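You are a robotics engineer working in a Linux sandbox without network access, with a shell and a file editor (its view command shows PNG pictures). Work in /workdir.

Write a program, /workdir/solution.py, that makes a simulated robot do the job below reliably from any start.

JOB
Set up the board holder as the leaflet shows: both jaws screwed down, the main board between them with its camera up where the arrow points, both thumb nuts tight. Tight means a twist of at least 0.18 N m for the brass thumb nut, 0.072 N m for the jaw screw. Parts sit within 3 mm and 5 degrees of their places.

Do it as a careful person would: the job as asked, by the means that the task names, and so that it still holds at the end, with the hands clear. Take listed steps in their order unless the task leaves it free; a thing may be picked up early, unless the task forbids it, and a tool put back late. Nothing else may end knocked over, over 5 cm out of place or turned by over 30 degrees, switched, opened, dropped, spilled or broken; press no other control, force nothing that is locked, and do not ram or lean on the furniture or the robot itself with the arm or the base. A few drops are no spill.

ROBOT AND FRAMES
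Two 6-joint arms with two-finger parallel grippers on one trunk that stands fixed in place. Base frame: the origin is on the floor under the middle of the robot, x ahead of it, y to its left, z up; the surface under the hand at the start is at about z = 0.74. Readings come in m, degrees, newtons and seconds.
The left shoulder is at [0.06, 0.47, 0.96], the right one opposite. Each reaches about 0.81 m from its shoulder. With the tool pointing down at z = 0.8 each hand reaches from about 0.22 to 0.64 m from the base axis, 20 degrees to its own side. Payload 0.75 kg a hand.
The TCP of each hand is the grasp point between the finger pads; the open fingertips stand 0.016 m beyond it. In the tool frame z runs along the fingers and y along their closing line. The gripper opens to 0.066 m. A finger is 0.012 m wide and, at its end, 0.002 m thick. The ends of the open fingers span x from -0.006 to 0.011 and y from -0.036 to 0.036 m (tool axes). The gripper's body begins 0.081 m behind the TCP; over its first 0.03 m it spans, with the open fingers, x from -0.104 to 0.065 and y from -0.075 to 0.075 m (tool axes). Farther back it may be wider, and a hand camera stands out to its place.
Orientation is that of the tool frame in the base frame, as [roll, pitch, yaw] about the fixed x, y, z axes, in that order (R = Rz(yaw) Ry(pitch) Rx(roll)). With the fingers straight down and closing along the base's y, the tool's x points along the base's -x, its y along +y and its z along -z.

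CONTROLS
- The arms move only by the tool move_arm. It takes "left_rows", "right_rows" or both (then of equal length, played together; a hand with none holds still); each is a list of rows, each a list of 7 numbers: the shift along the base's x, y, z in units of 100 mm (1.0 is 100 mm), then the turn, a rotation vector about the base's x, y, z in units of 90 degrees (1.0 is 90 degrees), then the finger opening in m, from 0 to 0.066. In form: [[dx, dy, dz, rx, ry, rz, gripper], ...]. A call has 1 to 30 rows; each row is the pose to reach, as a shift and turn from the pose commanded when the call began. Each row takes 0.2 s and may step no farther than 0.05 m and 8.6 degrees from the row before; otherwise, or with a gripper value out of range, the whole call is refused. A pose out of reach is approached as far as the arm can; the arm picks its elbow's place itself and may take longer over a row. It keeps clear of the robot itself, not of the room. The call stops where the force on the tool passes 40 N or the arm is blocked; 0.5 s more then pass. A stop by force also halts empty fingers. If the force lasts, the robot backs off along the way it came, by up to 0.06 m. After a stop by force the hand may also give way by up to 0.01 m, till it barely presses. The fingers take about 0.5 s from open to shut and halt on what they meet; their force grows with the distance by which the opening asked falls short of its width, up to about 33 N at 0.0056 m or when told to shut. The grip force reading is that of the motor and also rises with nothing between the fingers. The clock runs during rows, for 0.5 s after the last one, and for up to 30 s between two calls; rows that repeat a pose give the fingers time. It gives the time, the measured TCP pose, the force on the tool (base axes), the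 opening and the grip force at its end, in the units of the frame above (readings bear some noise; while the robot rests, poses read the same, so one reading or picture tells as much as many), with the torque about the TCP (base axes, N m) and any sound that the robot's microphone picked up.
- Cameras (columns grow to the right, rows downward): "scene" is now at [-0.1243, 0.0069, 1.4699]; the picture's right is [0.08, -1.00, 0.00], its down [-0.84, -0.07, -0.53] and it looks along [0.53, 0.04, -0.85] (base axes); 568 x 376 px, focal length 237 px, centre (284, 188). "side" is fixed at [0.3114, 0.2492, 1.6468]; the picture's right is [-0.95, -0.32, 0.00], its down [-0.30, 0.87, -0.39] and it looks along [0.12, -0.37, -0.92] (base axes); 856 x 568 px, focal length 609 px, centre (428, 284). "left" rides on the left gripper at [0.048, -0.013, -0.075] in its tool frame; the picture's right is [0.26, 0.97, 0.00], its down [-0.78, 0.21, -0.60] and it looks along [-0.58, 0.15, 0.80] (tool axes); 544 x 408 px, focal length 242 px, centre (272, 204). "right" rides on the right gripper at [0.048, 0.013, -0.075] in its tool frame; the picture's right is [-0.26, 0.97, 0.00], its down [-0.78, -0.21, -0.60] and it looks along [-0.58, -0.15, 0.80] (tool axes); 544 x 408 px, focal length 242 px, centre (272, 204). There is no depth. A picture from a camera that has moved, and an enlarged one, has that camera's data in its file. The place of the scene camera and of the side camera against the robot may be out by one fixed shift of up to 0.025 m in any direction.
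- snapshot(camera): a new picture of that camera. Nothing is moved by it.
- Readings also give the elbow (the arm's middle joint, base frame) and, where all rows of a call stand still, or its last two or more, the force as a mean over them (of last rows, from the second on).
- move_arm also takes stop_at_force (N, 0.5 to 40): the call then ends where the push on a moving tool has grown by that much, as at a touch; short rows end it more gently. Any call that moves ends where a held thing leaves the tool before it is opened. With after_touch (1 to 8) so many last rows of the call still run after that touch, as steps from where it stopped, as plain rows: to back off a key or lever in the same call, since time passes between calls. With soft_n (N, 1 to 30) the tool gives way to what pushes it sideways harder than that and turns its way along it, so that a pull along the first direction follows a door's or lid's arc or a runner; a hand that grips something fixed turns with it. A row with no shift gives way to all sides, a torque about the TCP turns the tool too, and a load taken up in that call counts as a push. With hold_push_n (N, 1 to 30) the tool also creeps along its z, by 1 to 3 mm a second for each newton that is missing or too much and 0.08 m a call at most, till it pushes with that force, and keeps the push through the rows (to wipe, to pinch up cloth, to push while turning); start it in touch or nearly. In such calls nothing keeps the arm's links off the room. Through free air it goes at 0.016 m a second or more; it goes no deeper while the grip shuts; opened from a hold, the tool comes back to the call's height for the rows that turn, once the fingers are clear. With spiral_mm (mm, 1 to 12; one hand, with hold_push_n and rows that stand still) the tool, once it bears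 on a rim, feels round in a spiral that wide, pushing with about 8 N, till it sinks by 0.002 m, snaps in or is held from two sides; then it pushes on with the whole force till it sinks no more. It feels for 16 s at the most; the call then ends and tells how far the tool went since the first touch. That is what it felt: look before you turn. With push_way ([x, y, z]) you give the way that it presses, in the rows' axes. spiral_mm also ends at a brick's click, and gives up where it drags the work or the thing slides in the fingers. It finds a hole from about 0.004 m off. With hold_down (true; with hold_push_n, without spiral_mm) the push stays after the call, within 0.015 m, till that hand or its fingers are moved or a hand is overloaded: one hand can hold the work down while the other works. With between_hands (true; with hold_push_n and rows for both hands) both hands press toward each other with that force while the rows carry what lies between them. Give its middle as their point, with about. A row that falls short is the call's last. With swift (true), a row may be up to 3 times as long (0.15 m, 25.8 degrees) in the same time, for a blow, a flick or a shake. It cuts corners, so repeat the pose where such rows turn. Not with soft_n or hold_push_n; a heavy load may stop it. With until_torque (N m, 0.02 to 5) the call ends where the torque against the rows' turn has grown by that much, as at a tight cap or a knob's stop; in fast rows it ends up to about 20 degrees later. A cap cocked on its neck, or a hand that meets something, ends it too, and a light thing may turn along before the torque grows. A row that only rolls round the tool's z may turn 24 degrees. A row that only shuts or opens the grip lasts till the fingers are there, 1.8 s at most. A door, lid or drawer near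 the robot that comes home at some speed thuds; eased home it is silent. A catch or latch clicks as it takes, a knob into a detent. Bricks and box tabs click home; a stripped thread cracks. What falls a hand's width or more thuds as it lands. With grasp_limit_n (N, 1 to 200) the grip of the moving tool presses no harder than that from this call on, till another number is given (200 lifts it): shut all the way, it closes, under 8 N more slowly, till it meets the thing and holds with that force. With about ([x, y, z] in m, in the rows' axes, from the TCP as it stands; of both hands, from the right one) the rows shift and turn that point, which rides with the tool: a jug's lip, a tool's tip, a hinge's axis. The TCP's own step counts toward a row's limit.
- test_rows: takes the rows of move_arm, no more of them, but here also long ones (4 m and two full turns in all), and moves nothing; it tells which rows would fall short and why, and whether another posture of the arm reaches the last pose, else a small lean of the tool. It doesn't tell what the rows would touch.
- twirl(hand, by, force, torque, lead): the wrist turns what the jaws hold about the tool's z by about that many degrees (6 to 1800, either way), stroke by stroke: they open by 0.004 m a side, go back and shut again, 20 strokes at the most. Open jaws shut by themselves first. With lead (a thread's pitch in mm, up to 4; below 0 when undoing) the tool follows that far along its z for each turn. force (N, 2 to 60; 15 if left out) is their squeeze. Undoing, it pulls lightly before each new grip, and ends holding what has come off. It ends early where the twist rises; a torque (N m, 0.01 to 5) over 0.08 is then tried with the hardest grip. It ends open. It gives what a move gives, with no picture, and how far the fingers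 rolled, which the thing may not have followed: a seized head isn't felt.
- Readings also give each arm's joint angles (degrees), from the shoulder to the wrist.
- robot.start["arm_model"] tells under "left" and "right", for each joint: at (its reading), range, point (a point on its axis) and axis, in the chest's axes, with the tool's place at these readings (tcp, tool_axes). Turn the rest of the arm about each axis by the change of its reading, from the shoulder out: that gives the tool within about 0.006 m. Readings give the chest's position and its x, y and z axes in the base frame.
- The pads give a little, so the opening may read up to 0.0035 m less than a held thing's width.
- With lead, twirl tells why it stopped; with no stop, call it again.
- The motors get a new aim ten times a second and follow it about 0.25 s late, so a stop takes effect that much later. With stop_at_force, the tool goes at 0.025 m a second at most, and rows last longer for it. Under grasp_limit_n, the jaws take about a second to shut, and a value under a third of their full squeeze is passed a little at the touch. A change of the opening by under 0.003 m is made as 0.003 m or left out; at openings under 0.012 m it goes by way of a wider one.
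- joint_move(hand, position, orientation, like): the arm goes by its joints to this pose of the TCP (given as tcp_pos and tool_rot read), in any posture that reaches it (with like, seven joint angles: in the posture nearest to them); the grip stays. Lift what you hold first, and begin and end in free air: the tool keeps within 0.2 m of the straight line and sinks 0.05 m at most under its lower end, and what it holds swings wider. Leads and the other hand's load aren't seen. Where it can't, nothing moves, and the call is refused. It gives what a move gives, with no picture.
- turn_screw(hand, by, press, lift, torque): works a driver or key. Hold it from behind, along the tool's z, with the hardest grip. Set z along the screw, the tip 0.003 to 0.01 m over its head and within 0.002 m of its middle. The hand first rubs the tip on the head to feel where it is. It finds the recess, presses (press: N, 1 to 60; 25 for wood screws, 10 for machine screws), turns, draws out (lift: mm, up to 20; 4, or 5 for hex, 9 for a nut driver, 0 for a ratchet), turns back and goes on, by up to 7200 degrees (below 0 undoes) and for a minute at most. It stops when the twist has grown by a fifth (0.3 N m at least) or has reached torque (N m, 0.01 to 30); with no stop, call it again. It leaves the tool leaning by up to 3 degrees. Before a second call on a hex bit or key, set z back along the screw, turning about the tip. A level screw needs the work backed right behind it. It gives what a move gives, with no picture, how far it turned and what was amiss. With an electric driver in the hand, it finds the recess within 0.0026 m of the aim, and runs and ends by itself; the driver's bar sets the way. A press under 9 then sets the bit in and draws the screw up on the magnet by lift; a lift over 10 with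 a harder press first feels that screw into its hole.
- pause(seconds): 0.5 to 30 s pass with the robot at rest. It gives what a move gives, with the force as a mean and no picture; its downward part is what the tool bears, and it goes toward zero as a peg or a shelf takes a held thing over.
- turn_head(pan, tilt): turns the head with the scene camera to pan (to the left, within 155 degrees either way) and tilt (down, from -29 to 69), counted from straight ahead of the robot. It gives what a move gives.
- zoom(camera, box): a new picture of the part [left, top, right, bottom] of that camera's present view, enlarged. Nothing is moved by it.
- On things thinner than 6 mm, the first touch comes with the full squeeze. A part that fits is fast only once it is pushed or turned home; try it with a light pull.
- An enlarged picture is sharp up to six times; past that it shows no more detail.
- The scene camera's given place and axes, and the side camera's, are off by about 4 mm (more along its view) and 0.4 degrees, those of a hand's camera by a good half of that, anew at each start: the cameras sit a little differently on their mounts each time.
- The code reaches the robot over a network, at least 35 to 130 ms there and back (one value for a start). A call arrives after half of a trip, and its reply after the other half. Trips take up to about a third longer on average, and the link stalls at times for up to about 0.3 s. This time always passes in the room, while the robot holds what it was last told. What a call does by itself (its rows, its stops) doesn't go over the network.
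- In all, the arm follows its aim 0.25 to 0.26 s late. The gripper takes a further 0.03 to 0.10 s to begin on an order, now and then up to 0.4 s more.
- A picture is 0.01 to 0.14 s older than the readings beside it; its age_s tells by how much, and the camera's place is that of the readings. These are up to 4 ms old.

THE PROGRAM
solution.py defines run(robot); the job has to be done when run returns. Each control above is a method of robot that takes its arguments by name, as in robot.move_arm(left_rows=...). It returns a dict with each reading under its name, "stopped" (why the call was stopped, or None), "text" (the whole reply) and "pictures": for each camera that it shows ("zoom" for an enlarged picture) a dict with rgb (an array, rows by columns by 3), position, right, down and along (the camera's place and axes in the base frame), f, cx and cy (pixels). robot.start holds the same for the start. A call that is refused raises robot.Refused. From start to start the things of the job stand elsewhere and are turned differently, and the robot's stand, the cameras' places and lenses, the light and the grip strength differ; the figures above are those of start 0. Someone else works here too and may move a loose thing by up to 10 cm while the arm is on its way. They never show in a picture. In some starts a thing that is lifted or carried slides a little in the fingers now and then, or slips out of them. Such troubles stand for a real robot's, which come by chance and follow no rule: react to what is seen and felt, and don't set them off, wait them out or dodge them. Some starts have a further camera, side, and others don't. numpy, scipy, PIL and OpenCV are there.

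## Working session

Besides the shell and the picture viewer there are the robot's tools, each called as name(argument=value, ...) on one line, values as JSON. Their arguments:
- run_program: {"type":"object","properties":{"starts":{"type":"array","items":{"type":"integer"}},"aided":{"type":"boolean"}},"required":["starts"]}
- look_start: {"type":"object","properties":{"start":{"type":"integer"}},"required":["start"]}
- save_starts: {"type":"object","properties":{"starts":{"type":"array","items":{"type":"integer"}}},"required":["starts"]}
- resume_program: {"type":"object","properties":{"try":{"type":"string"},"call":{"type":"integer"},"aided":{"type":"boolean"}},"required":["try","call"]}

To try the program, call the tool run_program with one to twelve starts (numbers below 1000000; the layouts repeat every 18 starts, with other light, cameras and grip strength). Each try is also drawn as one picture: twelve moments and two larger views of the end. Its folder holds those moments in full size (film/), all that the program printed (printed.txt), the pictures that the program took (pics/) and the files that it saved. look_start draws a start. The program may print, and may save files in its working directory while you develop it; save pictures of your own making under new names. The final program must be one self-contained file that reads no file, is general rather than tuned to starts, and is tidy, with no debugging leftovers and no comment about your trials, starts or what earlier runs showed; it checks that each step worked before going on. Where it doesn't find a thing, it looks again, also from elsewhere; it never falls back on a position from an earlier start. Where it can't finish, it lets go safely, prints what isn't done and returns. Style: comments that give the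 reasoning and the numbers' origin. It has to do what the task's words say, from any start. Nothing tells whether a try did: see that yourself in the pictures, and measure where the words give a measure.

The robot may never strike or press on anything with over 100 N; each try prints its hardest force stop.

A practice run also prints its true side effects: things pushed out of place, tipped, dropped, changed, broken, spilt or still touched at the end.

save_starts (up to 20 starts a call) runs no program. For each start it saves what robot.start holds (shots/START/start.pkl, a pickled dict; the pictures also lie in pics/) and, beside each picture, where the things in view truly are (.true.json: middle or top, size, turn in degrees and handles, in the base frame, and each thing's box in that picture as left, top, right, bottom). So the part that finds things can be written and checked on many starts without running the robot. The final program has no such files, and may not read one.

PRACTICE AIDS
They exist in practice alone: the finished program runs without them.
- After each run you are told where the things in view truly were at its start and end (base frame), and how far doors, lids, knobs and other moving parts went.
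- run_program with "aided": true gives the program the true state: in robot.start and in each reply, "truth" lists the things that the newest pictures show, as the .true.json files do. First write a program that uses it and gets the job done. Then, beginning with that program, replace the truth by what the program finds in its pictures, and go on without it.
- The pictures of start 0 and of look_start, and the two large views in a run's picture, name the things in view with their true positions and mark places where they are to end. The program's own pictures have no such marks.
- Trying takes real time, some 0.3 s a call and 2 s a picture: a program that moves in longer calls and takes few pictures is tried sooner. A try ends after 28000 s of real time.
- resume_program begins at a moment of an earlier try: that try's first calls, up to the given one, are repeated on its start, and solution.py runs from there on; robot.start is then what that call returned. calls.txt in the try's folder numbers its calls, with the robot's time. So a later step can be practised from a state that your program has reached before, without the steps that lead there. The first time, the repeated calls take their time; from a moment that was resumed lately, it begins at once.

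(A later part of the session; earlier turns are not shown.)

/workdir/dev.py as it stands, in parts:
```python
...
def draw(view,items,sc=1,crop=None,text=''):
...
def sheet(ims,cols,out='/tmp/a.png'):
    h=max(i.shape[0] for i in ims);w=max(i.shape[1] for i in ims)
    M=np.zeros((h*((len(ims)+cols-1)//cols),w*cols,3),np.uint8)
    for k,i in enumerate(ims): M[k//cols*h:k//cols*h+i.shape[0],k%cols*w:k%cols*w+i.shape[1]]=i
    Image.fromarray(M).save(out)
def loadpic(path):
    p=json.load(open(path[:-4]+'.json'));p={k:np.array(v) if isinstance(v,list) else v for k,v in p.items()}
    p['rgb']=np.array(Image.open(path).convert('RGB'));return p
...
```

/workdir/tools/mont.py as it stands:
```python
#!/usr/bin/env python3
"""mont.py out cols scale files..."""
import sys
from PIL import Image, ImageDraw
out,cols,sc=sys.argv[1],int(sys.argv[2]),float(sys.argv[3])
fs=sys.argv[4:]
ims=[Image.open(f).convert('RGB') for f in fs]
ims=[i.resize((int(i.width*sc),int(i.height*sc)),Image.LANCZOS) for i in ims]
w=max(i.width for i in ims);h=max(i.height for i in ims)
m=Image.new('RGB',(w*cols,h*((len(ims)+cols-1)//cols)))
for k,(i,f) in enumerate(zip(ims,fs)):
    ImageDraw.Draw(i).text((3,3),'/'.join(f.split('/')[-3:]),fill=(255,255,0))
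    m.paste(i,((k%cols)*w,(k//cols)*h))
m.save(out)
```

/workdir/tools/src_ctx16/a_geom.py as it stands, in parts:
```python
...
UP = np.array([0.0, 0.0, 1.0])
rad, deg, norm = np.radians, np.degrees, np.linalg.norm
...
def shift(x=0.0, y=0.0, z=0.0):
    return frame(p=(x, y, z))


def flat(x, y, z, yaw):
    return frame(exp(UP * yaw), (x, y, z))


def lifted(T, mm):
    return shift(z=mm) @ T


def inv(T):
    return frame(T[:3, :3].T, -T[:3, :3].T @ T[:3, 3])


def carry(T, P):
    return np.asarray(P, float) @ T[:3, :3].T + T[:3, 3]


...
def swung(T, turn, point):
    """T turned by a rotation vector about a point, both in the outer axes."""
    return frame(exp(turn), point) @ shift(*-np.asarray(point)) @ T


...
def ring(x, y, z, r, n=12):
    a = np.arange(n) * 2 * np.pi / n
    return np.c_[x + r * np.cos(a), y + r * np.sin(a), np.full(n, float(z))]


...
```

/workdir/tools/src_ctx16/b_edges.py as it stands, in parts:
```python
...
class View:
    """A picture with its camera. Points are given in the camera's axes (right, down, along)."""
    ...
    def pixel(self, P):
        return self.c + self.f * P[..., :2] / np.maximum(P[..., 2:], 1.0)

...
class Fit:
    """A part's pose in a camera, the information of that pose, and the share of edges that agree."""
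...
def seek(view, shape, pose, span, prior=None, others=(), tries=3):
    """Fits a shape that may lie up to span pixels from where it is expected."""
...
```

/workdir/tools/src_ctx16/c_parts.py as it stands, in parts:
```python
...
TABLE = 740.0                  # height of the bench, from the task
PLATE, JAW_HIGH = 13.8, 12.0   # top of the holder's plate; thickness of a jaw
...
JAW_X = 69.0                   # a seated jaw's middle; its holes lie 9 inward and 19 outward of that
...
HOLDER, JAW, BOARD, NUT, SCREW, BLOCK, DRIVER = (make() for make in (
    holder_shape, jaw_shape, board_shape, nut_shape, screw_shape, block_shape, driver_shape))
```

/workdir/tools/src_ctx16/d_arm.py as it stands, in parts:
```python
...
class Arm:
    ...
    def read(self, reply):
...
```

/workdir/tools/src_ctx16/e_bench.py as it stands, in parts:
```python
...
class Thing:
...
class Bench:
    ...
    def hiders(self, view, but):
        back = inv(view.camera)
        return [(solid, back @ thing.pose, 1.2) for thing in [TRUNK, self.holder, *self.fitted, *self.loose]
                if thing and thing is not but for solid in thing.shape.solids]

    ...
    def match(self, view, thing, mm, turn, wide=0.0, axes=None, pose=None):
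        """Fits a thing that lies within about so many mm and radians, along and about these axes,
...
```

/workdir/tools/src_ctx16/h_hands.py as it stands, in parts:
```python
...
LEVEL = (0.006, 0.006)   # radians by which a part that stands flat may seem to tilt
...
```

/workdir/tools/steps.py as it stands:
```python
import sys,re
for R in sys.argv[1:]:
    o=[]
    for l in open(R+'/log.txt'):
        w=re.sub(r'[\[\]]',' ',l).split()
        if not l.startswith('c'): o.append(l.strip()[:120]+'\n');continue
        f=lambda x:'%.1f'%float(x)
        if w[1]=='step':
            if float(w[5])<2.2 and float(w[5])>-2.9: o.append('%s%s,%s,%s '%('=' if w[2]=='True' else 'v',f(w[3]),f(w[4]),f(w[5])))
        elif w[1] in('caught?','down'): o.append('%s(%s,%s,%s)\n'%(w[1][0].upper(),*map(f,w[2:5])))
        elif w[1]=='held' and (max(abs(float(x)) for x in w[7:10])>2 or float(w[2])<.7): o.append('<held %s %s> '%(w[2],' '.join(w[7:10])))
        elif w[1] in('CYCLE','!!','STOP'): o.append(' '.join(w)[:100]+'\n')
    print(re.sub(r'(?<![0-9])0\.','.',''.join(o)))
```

run_program(starts=[157,159,160,161,162,163])

```text
start 157: the program ran to its end; ended at 2608 s after 2181 calls; force stops 0; side effects: none; picture: runs/143_start157/film.png
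truly, at the start (base frame, m): blue holder jaw middle [0.575, 0.187, 0.748], turned 153.0 degrees; blue holder jaw middle [0.563, -0.212, 0.748], turned 18.0 degrees; green main board middle [0.439, -0.132, 0.742], turned -72.0 degrees; jaw screw middle [0.47, 0.205, 0.755], turned -90.0 degrees; jaw screw middle [0.47, 0.169, 0.755], turned -90.0 degrees; brass thumb nut middle [0.345, -0.139, 0.746], turned 148.0 degrees; brass thumb nut middle [0.559, -0.286, 0.746], turned -97.0 degrees; stubby screwdriver middle [0.415, 0.107, 0.756], turned -68.0 degrees
truly, at the end (base frame, m): blue holder jaw middle [0.535, 0.041, 0.762], turned 90.0 degrees; blue holder jaw middle [0.535, -0.096, 0.762], turned -90.0 degrees; green main board middle [0.535, -0.028, 0.768], turned -90.0 degrees; jaw screw middle [0.535, -0.116, 0.759], turned -77.0 degrees; jaw screw middle [0.535, 0.06, 0.759], turned -47.0 degrees; brass thumb nut middle [0.535, 0.032, 0.773], turned 121.0 degrees; brass thumb nut middle [0.535, -0.088, 0.773], turned -83.0 degrees; stubby screwdriver middle [0.416, 0.105, 0.756], turned -69.0 degrees; yellow screwdriver middle [0.417, -0.735, 0.81], turned 137.0 degrees
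A screw is tight, at 0.34 N m.
A screw is tight, at 0.34 N m.
A thumb nut is tight, at 0.34 N m.
A thumb nut is tight, at 0.35 N m.

start 159: the program ran to its end; ended at 3074 s after 2745 calls; force stops 0; side effects: none; picture: runs/143_start159/film.png
truly, at the start (base frame, m): blue holder jaw middle [0.625, 0.121, 0.748], turned -156.0 degrees; blue holder jaw middle [0.59, -0.319, 0.748], turned -2.0 degrees; green main board middle [0.453, -0.169, 0.742], turned -121.0 degrees; jaw screw middle [0.52, 0.155, 0.755], turned -90.0 degrees; jaw screw middle [0.52, 0.119, 0.755], turned -90.0 degrees; brass thumb nut middle [0.46, -0.258, 0.746], turned -113.0 degrees; brass thumb nut middle [0.393, -0.279, 0.746], turned -65.0 degrees; stubby screwdriver middle [0.437, 0.108, 0.756], turned -98.0 degrees
truly, at the end (base frame, m): blue holder jaw middle [0.585, -0.008, 0.762], turned 91.0 degrees; blue holder jaw middle [0.585, -0.146, 0.762], turned -89.0 degrees; green main board middle [0.585, -0.077, 0.768], turned -90.0 degrees; jaw screw middle [0.585, -0.166, 0.759], turned -69.0 degrees; jaw screw middle [0.585, 0.01, 0.759], turned -35.0 degrees; brass thumb nut middle [0.585, -0.018, 0.773], turned 66.0 degrees; brass thumb nut middle [0.585, -0.138, 0.773], turned 74.0 degrees; stubby screwdriver middle [0.432, 0.108, 0.756], turned -98.0 degrees; yellow screwdriver middle [0.467, -0.785, 0.81], turned 137.0 degrees
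A screw is tight, at 0.30 N m.
A screw is tight, at 0.40 N m.
A thumb nut is tight, at 0.40 N m.
A thumb nut is tight, at 0.41 N m.

start 160: the program ran to its end; ended at 2352 s after 1846 calls; force stops 0; side effects: none; picture: runs/143_start160/film.png
truly, at the start (base frame, m): blue holder jaw middle [0.584, 0.278, 0.748], turned -176.0 degrees; blue holder jaw middle [0.599, -0.121, 0.748], turned 16.0 degrees; green main board middle [0.325, -0.026, 0.742], turned -100.0 degrees; jaw screw middle [0.42, 0.305, 0.755], turned -90.0 degrees; jaw screw middle [0.42, 0.269, 0.755], turned -90.0 degrees; brass thumb nut middle [0.314, -0.113, 0.746], turned -106.0 degrees; brass thumb nut middle [0.412, -0.202, 0.746], turned -55.0 degrees; stubby screwdriver middle [0.309, 0.194, 0.756], turned -61.0 degrees; leaflet middle [0.777, 0.147, 0.873], turned -87.0 degrees
truly, at the end (base frame, m): blue holder jaw middle [0.485, 0.142, 0.762], turned 89.0 degrees; blue holder jaw middle [0.485, 0.004, 0.762], turned -90.0 degrees; green main board middle [0.484, 0.073, 0.768], turned -90.0 degrees; jaw screw middle [0.485, -0.016, 0.759], turned -3.0 degrees; jaw screw middle [0.485, 0.16, 0.759], turned -124.0 degrees; brass thumb nut middle [0.485, 0.132, 0.773], turned -99.0 degrees; brass thumb nut middle [0.485, 0.013, 0.773], turned 70.0 degrees; yellow screwdriver middle [0.368, -0.635, 0.81], turned 137.0 degrees; stubby screwdriver middle [0.306, 0.197, 0.756], turned -61.0 degrees
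The jaw: it isn't where it was.
A screw is tight, at 0.34 N m.
A screw is tight, at 0.37 N m.
A thumb nut is tight, at 0.35 N m.
A thumb nut is tight, at 0.35 N m.

start 161: the program ran to its end; ended at 1074 s after 1144 calls; force stops 0; side effects: bh screw0 on the floor; picture: runs/143_start161/film.png
truly, at the start (base frame, m): blue holder jaw middle [0.615, 0.273, 0.748], turned -152.0 degrees; blue holder jaw middle [0.521, -0.182, 0.748], turned -7.0 degrees; green main board middle [0.343, 0.013, 0.748], turned -101.0 degrees; jaw screw middle [0.47, 0.255, 0.755], turned -90.0 degrees; jaw screw middle [0.47, 0.219, 0.755], turned -90.0 degrees; brass thumb nut middle [0.397, -0.116, 0.746], turned -72.0 degrees; brass thumb nut middle [0.433, -0.221, 0.746], turned -104.0 degrees; stubby screwdriver middle [0.342, 0.172, 0.756], turned -72.0 degrees
truly, at the end (base frame, m): blue holder jaw middle [0.535, 0.092, 0.762], turned 90.0 degrees; blue holder jaw middle [0.535, -0.047, 0.762], turned -90.0 degrees; green main board middle [0.341, 0.013, 0.748], turned -103.0 degrees; jaw screw middle [-0.057, 0.563, 0.003], turned 54.0 degrees; jaw screw middle [0.632, 0.027, 0.743], turned -48.0 degrees; brass thumb nut middle [0.397, -0.116, 0.746], turned -72.0 degrees; brass thumb nut middle [0.433, -0.221, 0.746], turned -104.0 degrees; stubby screwdriver middle [0.342, 0.172, 0.756], turned -72.0 degrees; yellow screwdriver middle [0.418, -0.685, 0.81], turned 137.0 degrees
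The screw: it isn't to be seen in its place.
The screw: it isn't where it was.
The screw: it isn't where it was.
The screw: it slipped out of the fingers.
A jaw has come off its place and is fitted again.
The screw: it isn't where it was.
The screw: no hand can take it there.
The screw: no loose screw is to be had.
The screw: no hand can take it there.
The screw: no loose screw is to be had.
The screw: no hand can take it there.
The screw: no loose screw is to be had.
The screw: no hand can take it there.
The screw: no loose screw is to be had.
The screw: no hand can take it there.
The screw: no loose screw is to be had.
The screw: no hand can take it there.
The screw: no loose screw is to be had.
The screw: no hand can take it there.
Giving up, as the screw can't be done.
Not done: screw, screw, driver, driver, driver, board, thumb nut, thumb nut.

start 162: the program ran to its end; ended at 2254 s after 1813 calls; force stops 0; side effects: none; picture: runs/143_start162/film.png
truly, at the start (base frame, m): blue holder jaw middle [0.502, 0.169, 0.748], turned 127.0 degrees; blue holder jaw middle [0.485, -0.204, 0.748], turned 13.0 degrees; green main board middle [0.334, 0.076, 0.742], turned -103.0 degrees; jaw screw middle [0.42, 0.169, 0.755], turned -90.0 degrees; brass thumb nut middle [0.412, -0.186, 0.746], turned -58.0 degrees; brass thumb nut middle [0.444, -0.312, 0.746], turned 1.0 degrees; stubby screwdriver middle [0.328, 0.217, 0.756], turned -102.0 degrees
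truly, at the end (base frame, m): blue holder jaw middle [0.485, 0.041, 0.762], turned 90.0 degrees; blue holder jaw middle [0.485, -0.097, 0.762], turned -90.0 degrees; green main board middle [0.485, -0.028, 0.768], turned -90.0 degrees; jaw screw middle [0.485, 0.06, 0.759], turned -104.0 degrees; jaw screw middle [0.485, -0.115, 0.759], turned -160.0 degrees; brass thumb nut middle [0.485, 0.032, 0.773], turned 147.0 degrees; brass thumb nut middle [0.485, -0.087, 0.773], turned -169.0 degrees; stubby screwdriver middle [0.325, 0.221, 0.756], turned -102.0 degrees; yellow screwdriver middle [0.368, -0.735, 0.81], turned 137.0 degrees
A screw is tight, at 0.38 N m.
A screw is tight, at 0.33 N m.
A thumb nut is tight, at 0.35 N m.
A thumb nut is tight, at 0.38 N m.

start 163: the program ran to its end; ended at 2399 s after 1872 calls; force stops 1, the hardest at 40 N; side effects: none; picture: runs/143_start163/film.png
truly, at the start (base frame, m): blue holder jaw middle [0.384, 0.107, 0.748], turned 154.0 degrees; blue holder jaw middle [0.445, -0.313, 0.748], turned 163.0 degrees; green main board middle [0.235, -0.072, 0.753], turned -100.0 degrees; jaw screw middle [0.32, 0.155, 0.755], turned -90.0 degrees; jaw screw middle [0.32, 0.119, 0.755], turned -90.0 degrees; brass thumb nut middle [0.291, -0.212, 0.746], turned -53.0 degrees; brass thumb nut middle [0.311, -0.34, 0.746], turned -107.0 degrees; stubby screwdriver middle [0.243, 0.171, 0.756], turned -58.0 degrees; leaflet middle [0.604, -0.029, 0.873], turned -99.0 degrees
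truly, at the end (base frame, m): blue holder jaw middle [0.385, -0.008, 0.762], turned 90.0 degrees; blue holder jaw middle [0.385, -0.147, 0.762], turned -90.0 degrees; green main board middle [0.385, -0.078, 0.768], turned -90.0 degrees; jaw screw middle [0.385, 0.01, 0.759], turned -153.0 degrees; jaw screw middle [0.385, -0.166, 0.759], turned 90.0 degrees; brass thumb nut middle [0.385, -0.018, 0.773], turned -47.0 degrees; brass thumb nut middle [0.385, -0.138, 0.773], turned -115.0 degrees; stubby screwdriver middle [0.242, 0.171, 0.756], turned -57.0 degrees; yellow screwdriver middle [0.267, -0.785, 0.81], turned 137.0 degrees; key row one to three middle [0.385, 0.772, 0.754], turned -90.0 degrees
A screw is tight, at 0.37 N m.
A screw is tight, at 0.37 N m.
A thumb nut is tight, at 0.36 N m.
A thumb nut is tight, at 0.31 N m.
```

```bash
cd /workdir; R=runs/143_start161; grep -v move_arm $R/calls.txt | awk '$1>160 && $1<560 {printf "%s:%s ", $1, substr($4,1,2)}' | cut -c1-1800; echo; ls $R/pics | grep png | sort -n | awk -F_ '$1>170 && $1<620' | sed 's/.png//' | tr '\n' ' '; head -c 600 $R/pics/$(ls $R/pics | grep left.json | sort -n | sed -n 12p)
```

```text
169:sn 170:zo 173:tu 174:sn 175:zo 176:zo 177:zo 178:zo 179:zo 180:zo 181:zo 182:zo 185:zo 187:zo 202:zo 207:sn 208:zo 210:sn 211:zo 230:zo 249:sn 250:zo 252:sn 253:zo 255:sn 256:zo 260:tu 261:sn 262:zo 263:zo 264:zo 265:zo 266:zo 267:zo 268:zo 269:zo 270:zo 271:zo 272:zo 275:sn 276:zo 279:tu 280:sn 281:zo 282:zo 283:zo 284:zo 285:zo 286:zo 287:zo 288:zo 291:sn 292:zo 295:tu 296:sn 297:zo 298:zo 299:zo 300:zo 301:zo 302:zo 303:zo 304:zo 305:zo 306:zo 307:zo 311:zo 313:zo 322:zo 326:sn 327:zo 329:sn 330:zo 339:tu 340:sn 341:zo 342:zo 343:zo 344:tu 345:sn 346:zo 347:zo 348:zo 349:zo 350:zo 351:zo 352:zo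 353:zo 354:zo 355:zo 358:sn 359:zo 361:sn 362:zo 376:zo 397:tu 398:sn 399:zo 400:zo 401:zo 402:zo 403:zo 404:zo 405:zo 406:zo 407:zo 408:zo 411:zo 413:zo 426:zo 430:sn 431:zo 433:sn 434:zo 441:sn 442:zo 455:sn 456:zo 459:tu 460:sn 461:zo 462:zo 463:zo 464:zo 465:zo 466:zo 467:zo 468:zo 469:zo 470:zo 471:zo 474:sn 475:zo 478:tu 479:sn 480:zo 481:zo 482:zo 483:zo 484:zo 485:zo 486:zo 487:zo 488:zo 489:zo 490:zo 491:zo 492:tu 493:sn 494:zo 495:zo 496:zo 497:zo 498:zo 499:zo 500:zo 501:zo 502:zo 503:zo 504:zo 505:zo 506:tu 507:sn 508:zo 509:zo 510:zo 511:zo 512:zo 513:zo 514:zo 515:zo 516:zo 517:zo 518:zo 519:tu 520:sn 521:zo 522:zo 523:zo 524:zo 525:zo 526:zo 527:zo 528:zo 529:zo 530:zo 531:tu 532:sn 533:zo 534:zo 535:zo 536:zo 537:zo 538:zo 539:zo 540:zo 541:zo 542:zo 543:zo 546:sn 547:zo 548:zo 551:sn 554:sn 557:sn 

178_right 179_zoom 193_right 194_zoom 199_scene 200_zoom 201_zoom 202_zoom 203_zoom 204_zoom 205_zoom 206_zoom 207_zoom 211_zoom 213_zoom 229_zoom 235_left 236_zoom 238_left 239_zoom 259_zoom 280_left 281_zoom 283_left 284_zoom 286_left 287_zoom 293_scene 294_zoom 295_zoom 296_zoom 297_zoom 298_zoom 299_zoom 300_zoom 301_zoom 302_zoom 303_zoom 304_zoom 307_right 308_zoom 313_scene 314_zoom 315_zoom 316_zoom 317_zoom 318_zoom 319_zoom 320_zoom 321_zoom 324_right 325_zoom 330_scene 331_zoom 332_zoom 333_zoom 334_zoom 335_zoom 336_zoom 337_zoom 338_zoom 339_zoom 340_zoom 341_zoom 345_zoom 347_zoom 357_zoom 361_left 362_zoom 364_left 365_zoom 376_scene 377_zoom 378_zoom 379_zoom 381_scene 382_zoom 383_zoom 384_zoom 385_zoom 386_zoom 387_zoom 388_zoom 389_zoom 390_zoom 391_zoom 395_right 396_zoom 398_right 399_zoom 413_zoom 436_scene 437_zoom 438_zoom 439_zoom 440_zoom 441_zoom 442_zoom 443_zoom 444_zoom 445_zoom 446_zoom 449_zoom 451_zoom 465_zoom 469_right 470_zoom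 472_right 473_zoom 480_right 481_zoom 495_right 496_zoom 500_scene 501_zoom 502_zoom 503_zoom 504_zoom 505_zoom 506_zoom 507_zoom 508_zoom 509_zoom 510_zoom 511_zoom 514_right 515_zoom 519_scene 520_zoom 521_zoom 522_zoom 523_zoom 524_zoom 525_zoom 526_zoom 527_zoom 528_zoom 529_zoom 530_zoom 531_zoom 533_scene 534_zoom 535_zoom 536_zoom 537_zoom 538_zoom 539_zoom 540_zoom 541_zoom 542_zoom 543_zoom 544_zoom 545_zoom 547_scene 548_zoom 549_zoom 550_zoom 551_zoom 552_zoom 553_zoom 554_zoom 555_zoom 556_zoom 557_zoom 558_zoom 560_scene 561_zoom 562_zoom 563_zoom 564_zoom 565_zoom 566_zoom 567_zoom 568_zoom 569_zoom 570_zoom 572_scene 573_zoom 574_zoom 575_zoom 576_zoom 577_zoom 578_zoom 579_zoom 580_zoom 581_zoom 582_zoom 583_zoom 586_left 587_zoom 588_zoom 591_left 594_left 597_left 600_left 605_right 606_zoom 607_zoom 608_zoom 611_right 614_right 617_right {"position": [0.5, -0.0431, 0.907], "right": [-0.0808, -0.9539, 0.2891], "down": [-0.9867, 0.0356, -0.1583], "along": [0.1408, -0.2981, -0.9441], "f": 241.8, "cx": 272.0, "cy": 204.0, "age_s": 0.035}
```

```bash
cd /workdir && rm -f /tmp/a.png; P=runs/143_start161/pics; python tools/mont.py /tmp/a.png 4 0.7 $P/229_zoom.png $P/235_left.png $P/239_zoom.png $P/259_zoom.png $P/280_left.png $P/281_zoom.png $P/284_zoom.png $P/287_zoom.png $P/294_zoom.png $P/296_zoom.png $P/307_right.png $P/308_zoom.png
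```

```text
(no output)
```

View /tmp/a.png

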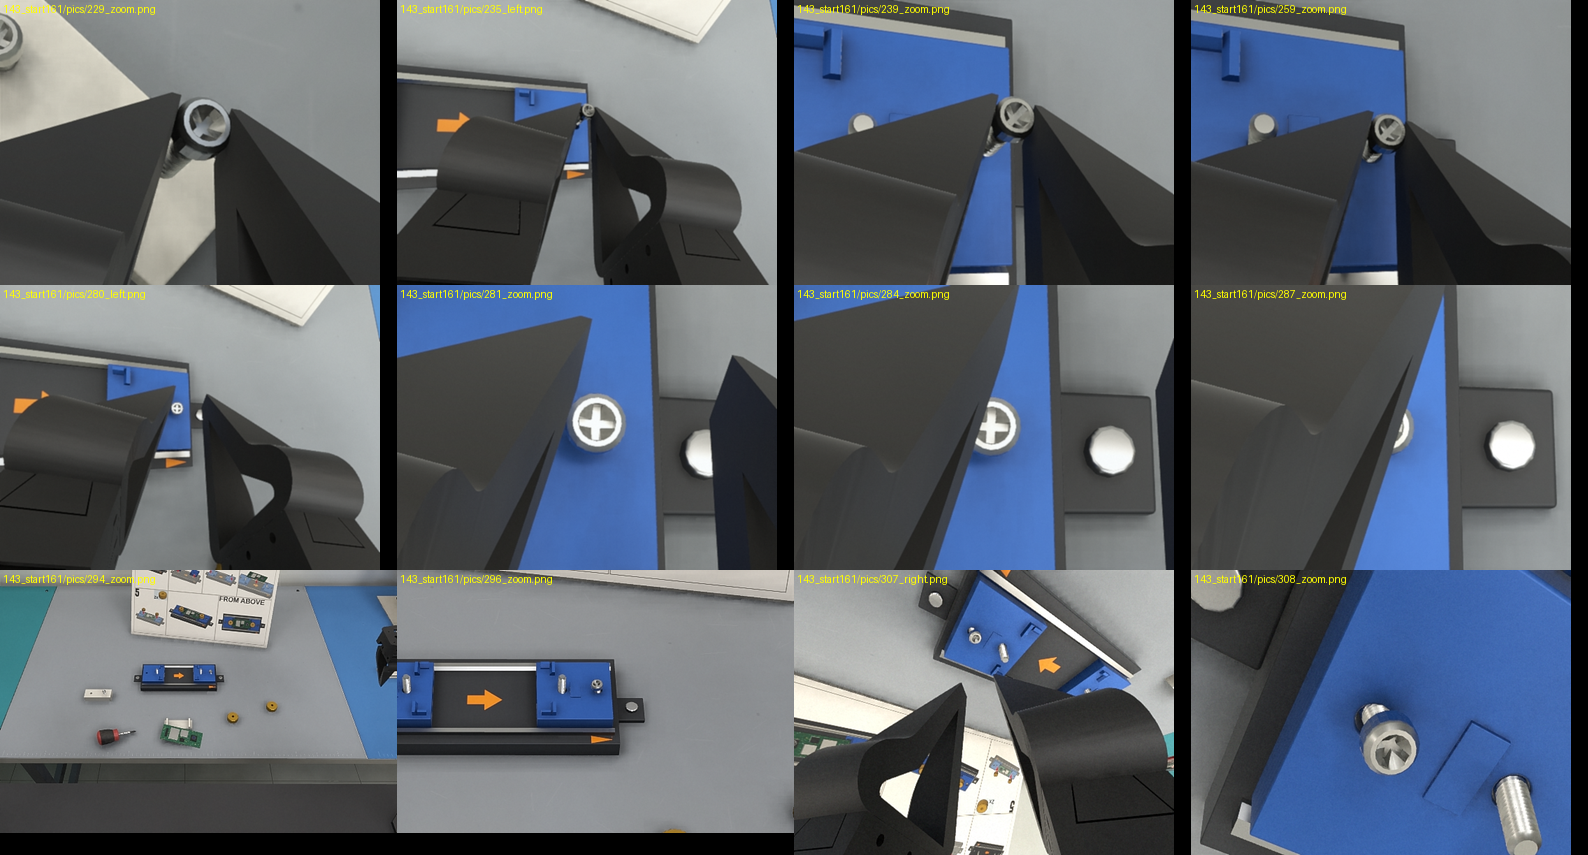

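```bash
cd /workdir && cat > /tmp/f161.py <<'E'
exec(open('/workdir/dev.py').read())
P='/workdir/runs/143_start161/pics/'
H=flat(535,23,TABLE,-np.pi/2)
class B(Surveyor):
    def __init__(s): s.holder=None;s.fitted=[];s.loose=[];s.clutter=[];s.doubts=[]
b=B();b.holder=Thing(HOLDER,H);b.fitted=[Thing(JAW,H@flat(e*JAW_X,0,PLATE,np.pi*(e<0))) for e in (1,-1)]
ims=[]
for a,z in (('280_left','281_zoom'),('283_left','284_zoom'),('307_right','308_zoom'),('324_right','325_zoom')):
    v=View(loadpic(P+a+'.png'));w=View(loadpic(P+z+'.png'))
    best=max((seek(v,HOLDER,inv(v.told)@shift(dx,0,dz)@H,60,None,b.hiders(v,b.holder)) for dx in (-10,0,10) for dz in (-10,0,10)),key=lambda s:s.count)
    w.told=H@inv(best.pose)
    due=H@shift(88,0,PLATE-.8);t=Thing(SCREW,due)
    print(a,round(best.share,2),best.count,'dist',norm(w.told[:3,3]-due[:3,3]).round(),'f',round(w.f))
    for mm,turn in ((.7,.04),(1.5,.04),((.6,.6,1.),.02)):
        ss=[b.match(w,t,mm,turn,pose=lifted(due,z)) for z in (0,-1.5,1.5,3,5,8)]
        print('  ',[('%.2f/%d'%(s.share,s.count),round(s.place[2,3]-due[2,3],1)) for s in ss])
    s=max(ss,key=Fit.worth);u=w.pixel(carry(inv(w.told)@due,UP*18))
    ims.append(draw(w,[(SCREW,s.pose,b.hiders(w,t))],2,(u[0]-90,u[1]-90,u[0]+90,u[1]+90)))
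sheet(ims,4)
E
rm -f /tmp/a.png; python /tmp/f161.py
```

```text
280_left 0.57 168 dist 140.0 f 1121
   [('0.25/19', np.float64(-0.1)), ('0.44/33', np.float64(-2.6)), ('0.20/15', np.float64(1.2)), ('0.20/15', np.float64(3.2)), ('0.15/11', np.float64(4.9)), ('0.16/13', np.float64(8.2))]
   [('0.35/23', np.float64(-3.8)), ('0.41/31', np.float64(-3.3)), ('0.43/32', np.float64(-2.8)), ('0.24/18', np.float64(2.0)), ('0.24/18', np.float64(4.9)), ('0.12/10', np.float64(8.3))]
   [('0.24/18', np.float64(0.1)), ('0.43/32', np.float64(-2.8)), ('0.27/20', np.float64(1.0)), ('0.25/19', np.float64(2.6)), ('0.20/15', np.float64(4.7)), ('0.15/13', np.float64(8.5))]
283_left 0.54 171 dist 159.0 f 1281
   [('0.13/10', np.float64(0.0)), ('0.24/18', np.float64(-1.3)), ('0.19/14', np.float64(1.3)), ('0.19/14', np.float64(3.0)), ('0.11/8', np.float64(5.1)), ('0.15/12', np.float64(7.9))]
   [('0.23/17', np.float64(-0.9)), ('0.00/0', np.float64(-9.2)), ('0.20/15', np.float64(1.1)), ('0.20/15', np.float64(3.3)), ('0.16/12', np.float64(4.7)), ('0.14/11', np.float64(8.3))]
   [('0.09/7', np.float64(0.3)), ('0.25/19', np.float64(-2.2)), ('0.17/13', np.float64(1.4)), ('0.17/13', np.float64(3.2)), ('0.15/11', np.float64(5.0)), ('0.15/12', np.float64(7.8))]
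307_right 0.73 265 dist 148.0 f 1084
   [('0.25/19', np.float64(0.3)), ('0.43/32', np.float64(-1.5)), ('0.28/22', np.float64(1.3)), ('0.25/20', np.float64(3.2)), ('0.22/18', np.float64(5.2)), ('0.19/17', np.float64(8.2))]
   [('0.50/38', np.float64(-1.7)), ('0.42/27', np.float64(-4.5)), ('0.39/29', np.float64(0.2)), ('0.21/16', np.float64(2.1)), ('0.19/16', np.float64(5.9)), ('0.17/15', np.float64(8.3))]
   [('0.40/30', np.float64(-0.7)), ('0.32/24', np.float64(-1.7)), ('0.22/17', np.float64(1.2)), ('0.20/16', np.float64(2.4)), ('0.21/18', np.float64(5.4)), ('0.19/17', np.float64(8.4))]
324_right 0.99 249 dist 148.0 f 1078
   [('0.29/22', np.float64(-0.2)), ('0.23/17', np.float64(-2.3)), ('0.17/13', np.float64(1.5)), ('0.24/19', np.float64(2.9)), ('0.16/13', np.float64(5.0)), ('0.19/17', np.float64(8.0))]
   [('0.31/23', np.float64(-2.2)), ('0.47/35', np.float64(-2.3)), ('0.45/34', np.float64(-3.4)), ('0.22/18', np.float64(3.7)), ('0.19/16', np.float64(5.6)), ('0.21/19', np.float64(8.0))]
   [('0.28/21', np.float64(-0.2)), ('0.31/23', np.float64(-2.7)), ('0.27/20', np.float64(1.2)), ('0.19/15', np.float64(3.1)), ('0.17/14', np.float64(5.0)), ('0.18/16', np.float64(8.1))]
```

View /tmp/a.png

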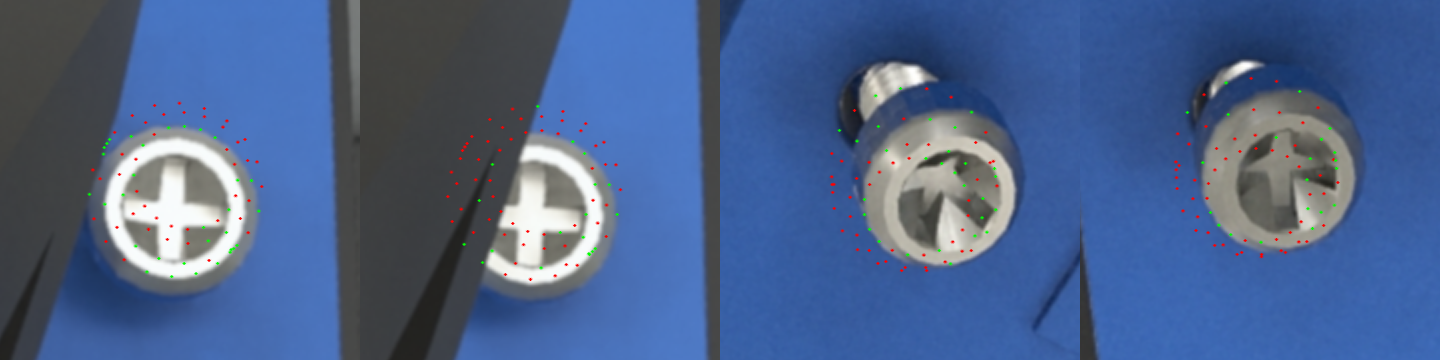

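```bash
cd /workdir && python - <<'E'
s=open('/tmp/f161.py').read()
i=s.index('    for mm,turn in');j=s.index('    s=max(ss')
s=s[:i]+'''    gs=[swung(lifted(due,z),tilt,carry(due,UP*k)) for z in (0,1.5) for k in (0,) for tilt in np.vstack([ring(0,0,0,rad(3),6),ring(0,0,0,rad(6),10)])]
    ss=[b.match(w,t,.7,.04,pose=g) for g in gs]
    s=max(ss,key=Fit.worth);print('  ',round(s.share,2),s.count,G6(s.place,due),'head',(carry(s.place,UP*20)-carry(due,UP*20)).round(1),sum(x.share>.68 for x in ss),len(ss))
    j=b.match(w,b.fitted[0],.7,(*LEVEL,.02));print('   jaw',round(j.share,2),G6(j.place,b.fitted[0].pose))
'''+s[j:]
open('/tmp/f161b.py','w').write(s)
E
rm -f /tmp/a.png; python /tmp/f161b.py
```

```text
280_left 0.57 168 dist 140.0 f 1121
   0.49 37 [-0.02  0.7   1.47 -0.46 -6.77  0.09] head [-2.4  0.9  1.3] 0 32
   jaw 0.81 [-0.15 -0.62 -0.39  0.16 -0.01 -0.24]
283_left 0.54 171 dist 159.0 f 1281
   0.33 25 [ 0.63  0.41 -0.32 -1.42 -6.4   0.03] head [-1.6  0.9 -0.5] 0 32
   jaw 0.69 [-0.8  -0.62 -0.09  0.04 -0.03 -0.24]
307_right 0.73 265 dist 148.0 f 1084
   0.88 67 [-0.05 -1.16  0.55 -6.92 -6.1   0.11] head [-2.2  1.2  0.3] 1 32
   jaw 0.83 [ 0.11 -0.27 -1.22  0.03  0.2   0.08]
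324_right 0.99 249 dist 148.0 f 1078
   0.45 34 [-0.8   0.11 -1.12 -1.59 -0.5  -0.15] head [-1.   0.7 -1.1] 0 32
   jaw 0.74 [-0.38 -0.69 -0.45  0.12  0.   -0.08]
```

View /tmp/a.png

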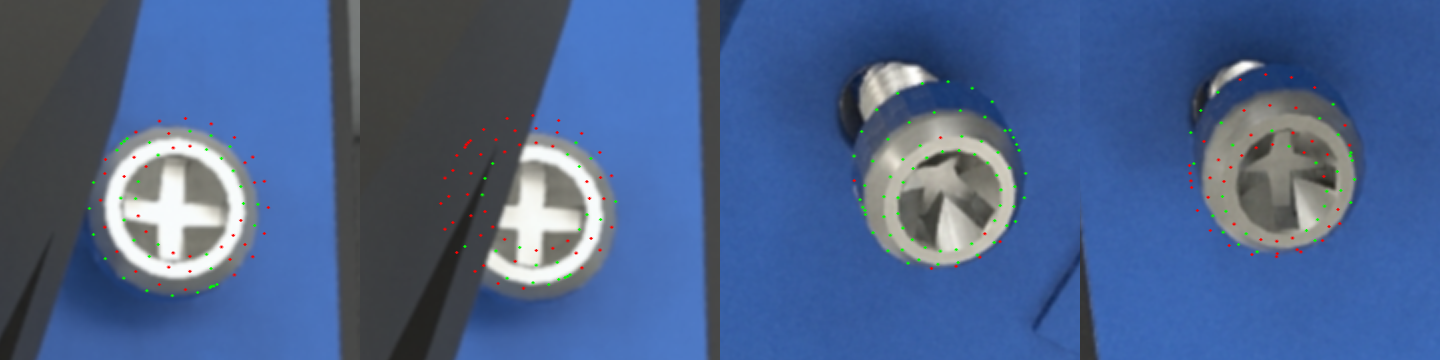

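```bash
cd /workdir && rm -f /tmp/a.png; P=runs/143_start161/pics; python tools/mont.py /tmp/a.png 4 0.6 $P/362_zoom.png $P/365_zoom.png $P/379_zoom.png $P/396_zoom.png $P/413_zoom.png $P/437_zoom.png $P/470_zoom.png $P/496_zoom.png; for r in 141_start147 141_start149 142_start165 125_start131 142_start158 142_start155; do echo "== $r"; awk '/== mount screw/{p=1} /== mount driver/{p=0} p' runs/$r/log.txt | grep -E -A2 "== sits|down|plan|== pick" | grep -E "plan|== put|down|== pick|!!|gauge" | cut -d' ' -f2- | sed 's/t=[0-9]*\/[0-9]*//; s/#[0-9]*//' | tr '\n' ';' | sed 's/== //g' | cut -c1-620; echo; done
```

```text
== 141_start147
plan 4.91 left 9.00 True;pick left screw (h30 l-43) ;down [0.3 0.0 -7.8] 12.80;down [1.0 0.3 -8.4] 12.80;down [0.7 -0.4 -8.7] 12.80;gauge 0.99 [0.1 0.4 0.3 1.1 0.2 0.1] ;plan 0.12 left 9.00 True;pick left screw (h-44 l10) ;down [-0.8 -0.1 -12.3] 12.80;gauge 0.88 [-0.25 -0.21 -0.22 0.08 0.79 -0.00] ;

== 141_start149
plan 5.31 left 9.00 True;pick left screw (h-164 l40) ;down [-0.5 0.5 -12.4] 12.80;gauge 0.82 [-1.0 0.7 0.1 0.5 0.7 0.0] ;plan 0.12 left 9.00 True;pick left screw (h-179 l9) ;down [0.3 -0.3 -12.9] 12.80;gauge 0.88 [-0.66 0.35 -0.49 -0.00 0.67 0.00] ;

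== 142_start165
plan 4.73 left 9.00 True;pick left screw (h29 l-42) ;down [0.1 -0.4 -10.8] 12.80;gauge 1.00 [-0.23 0.10 -0.75 0.61 0.58 0.00] ;plan 0.12 left 9.00 True;pick left screw (h-44 l9) ;down [-0.4 0.2 -13.0] 12.80;gauge 0.87 [-0.3 -0.2 -0.1 0.2 1.0 -0.3] ;

== 125_start131
plan 4.21 left 9.00 True;pick left screw (h30 l-41) ;plan 4.24 left 9.00 True;pick left screw (h-105 l-41) ;down [0.3 -0.1 -10.9] 12.80;gauge 0.99 [-0.14 -0.19 -0.21 0.24 0.58 0.00] ;plan 8.68 left 9.00 False;pick left screw (h-75 l0) ;plan 2.68 left 9.00 True;pick left screw (h89 l34) ;down [-0.7 0.2 -12.4] 12.80;gauge 1.00 [0.27 0.11 -0.62 0.64 -0.15 -0.00] ;

== 142_start158
plan 5.34 left 9.00 False;pick left screw (h74 l27) ;down [0.6 -0.4 -11.7] 12.80;gauge 0.88 [-0.18 0.06 -0.42 -0.15 -0.20 0.01] ;plan 1.25 right 9.00 True;gauge 0.91 [-0.08 -0.05 -0.23 0.02 0.13 -0.00] ;pick right screw (h59 l27) ;gauge 0.88 [-0.18 -0.29 0.13 -0.44 0.14 0.00] ;down [0.0 -0.1 -12.8] 12.80;gauge 0.91 [0.08 0.21 -0.35 0.06 -0.56 0.01] ;plan 8.87 left 9.00 False;pick left screw (h-170 l0) ;plan 2.87 left 9.00 True;pick left screw (h180 l34) ;plan 5.37 left 9.00 True;pick left screw (h180 l34) ;down [0.4 -0.4 -11.2] 12.80;gauge 0.97 [-0.10 0.27 -0.40 0.71 0.51 -0.00] ;

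== 142_start155
plan 8.91 left 9.00 False;pick left screw (h45 l34) ;down [-1.0 0.6 -12.0] 12.80;gauge 0.87 [-0.7 0.2 -1.2 -0.6 0.3 0.0] ;plan 4.81 right 9.00 True;gauge 1.00 [-0.31 0.26 -0.27 -0.46 0.29 -0.00] ;pick right screw (h-164 l-42) ;gauge 0.99 [-0.05 -0.43 -0.11 0.40 0.49 -0.01] ;down [-0.5 -0.5 -13.3] 12.80;gauge 0.97 [-0.26 0.02 -0.24 0.03 0.87 -0.00] ;plan 9.98 left 5.00 False;pick left screw (h35 l15) ;plan 3.63 left 9.00 True;pick left screw (h59 l42) ;down [-0.0 -0.3 -11.0] 12.80;gauge 0.97 [-0.20 0.19 -0.73 0.23 0.51 -0.01] ;
```

View /tmp/a.png

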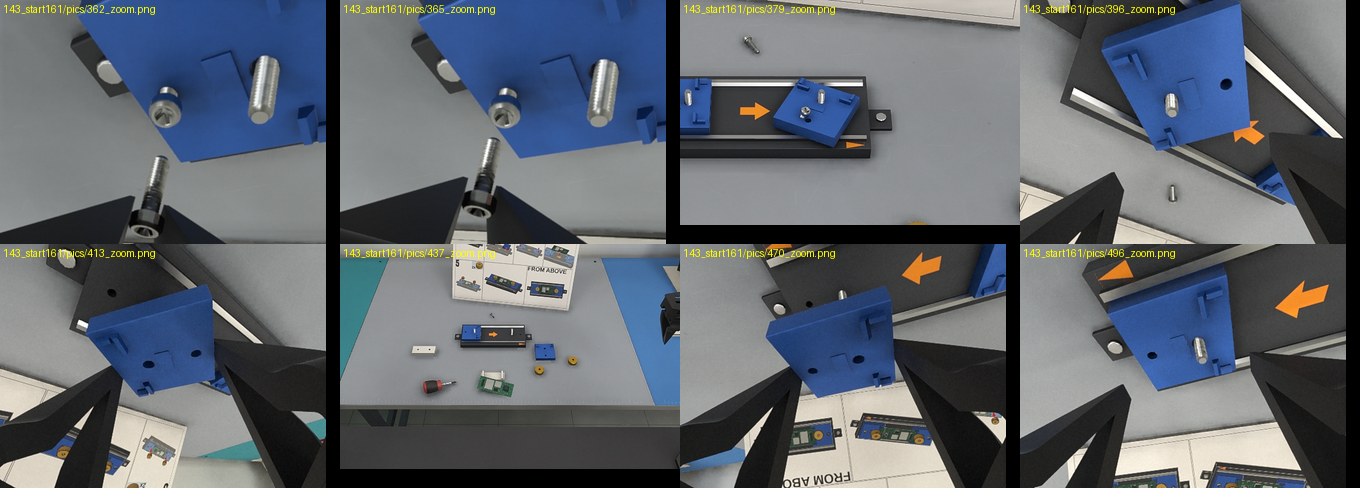

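```bash
cd /workdir && ls && ls src tools && wc -l src/* && cat hook.py | head -80
```

```text
__pycache__
build.py
cycles_all.txt
dev.py
final.py
hook.py
pics
queue.txt
resume.txt
runs
shots
side.txt
solution.py
src
start0
tools
xl.py
src:
a_geom.py
b_edges.py
c_parts.py
d_arm.py
e_bench.py
f_survey.py
g_plan.py
h_hands.py
i_job.py

tools:
contact.py
drvfit.py
drvfit2.py
drvlab.py
drvplan.py
drvreach.py
ed.py
jawmargin.py
klab.py
lie_data.py
lyingmap.py
mont.py
mv.py
peek_solution.py
play.py
plot.py
probe_views.py
pullout.py
rollerr.py
screwlab.py
screwopts.py
seatmargin.py
src_ctx10
src_ctx12
src_ctx13
src_ctx15
src_ctx15b
src_ctx16
steps.py
sum.sh
tips.py
twist.py
unused.py
xp.py
   151 src/a_geom.py
   246 src/b_edges.py
   160 src/c_parts.py
   250 src/d_arm.py
   129 src/e_bench.py
   311 src/f_survey.py
   316 src/g_plan.py
   562 src/h_hands.py
   250 src/i_job.py
  2375 total
"""development logging and checkpoints around the source parts"""
exec(open('/workdir/dev.py').read())
import traceback
_n=[0];_log=open('log.txt','w');_t0=time.time();_calls=[0,0.0]
def _fmt(w):
    if isinstance(w,np.ndarray) and w.shape==(6,): w=w*[1,1,1,57.3,57.3,57.3]
    if isinstance(w,np.ndarray): return '['+' '.join('%.2f'%x if abs(w).max()<.9 else '%.1f'%x for x in w.ravel())+']'
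    if isinstance(w,(float,np.floating)): return '%.2f'%w
    if isinstance(w,(list,tuple)): return '('+' '.join(map(_fmt,w))+')'
    return str(w)[:300]
def _note(self,*words,view=None,things=()):
    if words[0]=='survey': words=('survey',' '.join('%s(%d,%d,%d)'%(n[-3:],*p) for n,p in words[1]))
    line=' '.join(map(_fmt,words))
    if view is not None:
        _n[0]+=1;line+=' #%d'%_n[0]
        im=draw(view,[(t.shape,inv(view.camera)@p,self.hiders(view,t)) for t,p in things],text='%d %s'%(_n[0],words[0]))
        Image.fromarray(im).save('d%03d.jpg'%_n[0],quality=88)
    _log.write('c%d %s\n'%(_calls[0],line));_log.flush()
Planner.note=_note
_call=Bench.call
def call(self,control,**a):
    r=_call(self,control,**a);_calls[0]+=1;_calls[1]=r.get('clock',_calls[1]);globals()['LAST']=r
    if r.get('stopped') and 'torque' not in r['stopped']: _note(self,'STOP',r['stopped'])
    if 'truth' in r: globals()['TRUTH']=r['truth']
    return r
Bench.call=call
_reg=Bench.register
def register(self,view,span=0):
    old=view.arm.pose;g=_reg(self,view,span);self.note('reg',view.arm.side[0],g,gap(view.arm.pose,old),HL(view.arm.pose),**({} if g else dict(view=view,things=[(self.holder,self.holder.pose)])));return g
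Bench.register=register
def _save(self,name,args):
    dump('ck%d_%s.pkl'%(_calls[0],name),(self,name,args,_calls[0]),self.robot)
def _wrap(name):
    f=getattr(Job,name)
    def g(self,*a,**k):
        self.note('==',name,*[x.side if isinstance(x,Arm) else x.shape.name if isinstance(x,Thing) else x.name if isinstance(x,Shape) else HL(a[1].pose@x.pose) if isinstance(x,Grasp) else x.pose[:3,3] if isinstance(x,Seat) else x for x in a],'t=%d/%d'%(_calls[1],time.time()-_t0))
        if name in('mount','put','tighten'): _save(self,name,a)
        try: return f(self,*a,**k)
        except Trouble as e: self.note('!!',name,e);raise
    setattr(Job,name,g)
for _m in('mount','pick','put','tighten','calibrate','sits','scan'): _wrap(_m)
_run=run
def run(robot):
    try:
        if robot.start.get('clock',1)==0: _run(robot)
        else:
            path=open('/workdir/resume.txt').read().strip()
            job,name,args,_calls[0]=undump(path,robot)
            if not hasattr(job,'upset'):
                job.upset=False;job.before=getattr(job,'before',{});job.origins=getattr(job,'origins',{});job.doubts=[];job.mishaps=[]
                for a in job.arms: a.force=a.torque=np.zeros(3)
                if job.todo and job.todo[0][0] is BOARD and not job.origins: job.todo=STEPS[4:]
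            if os.path.exists('/workdir/steps.txt'): job.todo=[s for s in job.todo if s[0].name in open('/workdir/steps.txt').read()]
            if os.path.exists('/workdir/probe.py'):
                exec(open('/workdir/probe.py').read(),globals());probe(job,*args)
            else:
                if name=='tighten': job.tighten(*args);job.todo.pop(0)
                job.finish()
    except BaseException: s=traceback.format_exc();_log.write(s);print(s[-350:])
    _log.write('end t=%d/%d\n'%(_calls[1],time.time()-_t0));_log.flush()
_drive=Arm.drive;_moves=open('moves.txt','w')
def drive(self,angles,grips=None,pressing=False,**o):
    q0,g0,l0=self.q,self.goal,self.lag
    r=_drive(self,angles,grips,pressing,**o)
    _moves.write(json.dumps([_calls[0],self.side,bool(pressing),bool(r['stopped']),len(angles),bool(self.held)]+[np.round(deg(v),3).tolist() for v in(q0,g0,l0,self.goal,self.lag,self.q,self.play(self.q))]+[self.twist,self.torque.tolist(),self.force.tolist()])+'\n');_moves.flush()
    return r
Arm.drive=drive
def probe_truth():
    return ' '.join('%s' %t['yaw'] for t in globals().get('TRUTH',[]) if 'screw' in t['name'] and 'driver' not in t['name'])
if os.path.exists('/workdir/steps.py'): exec(open('/workdir/steps.py').read())
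```

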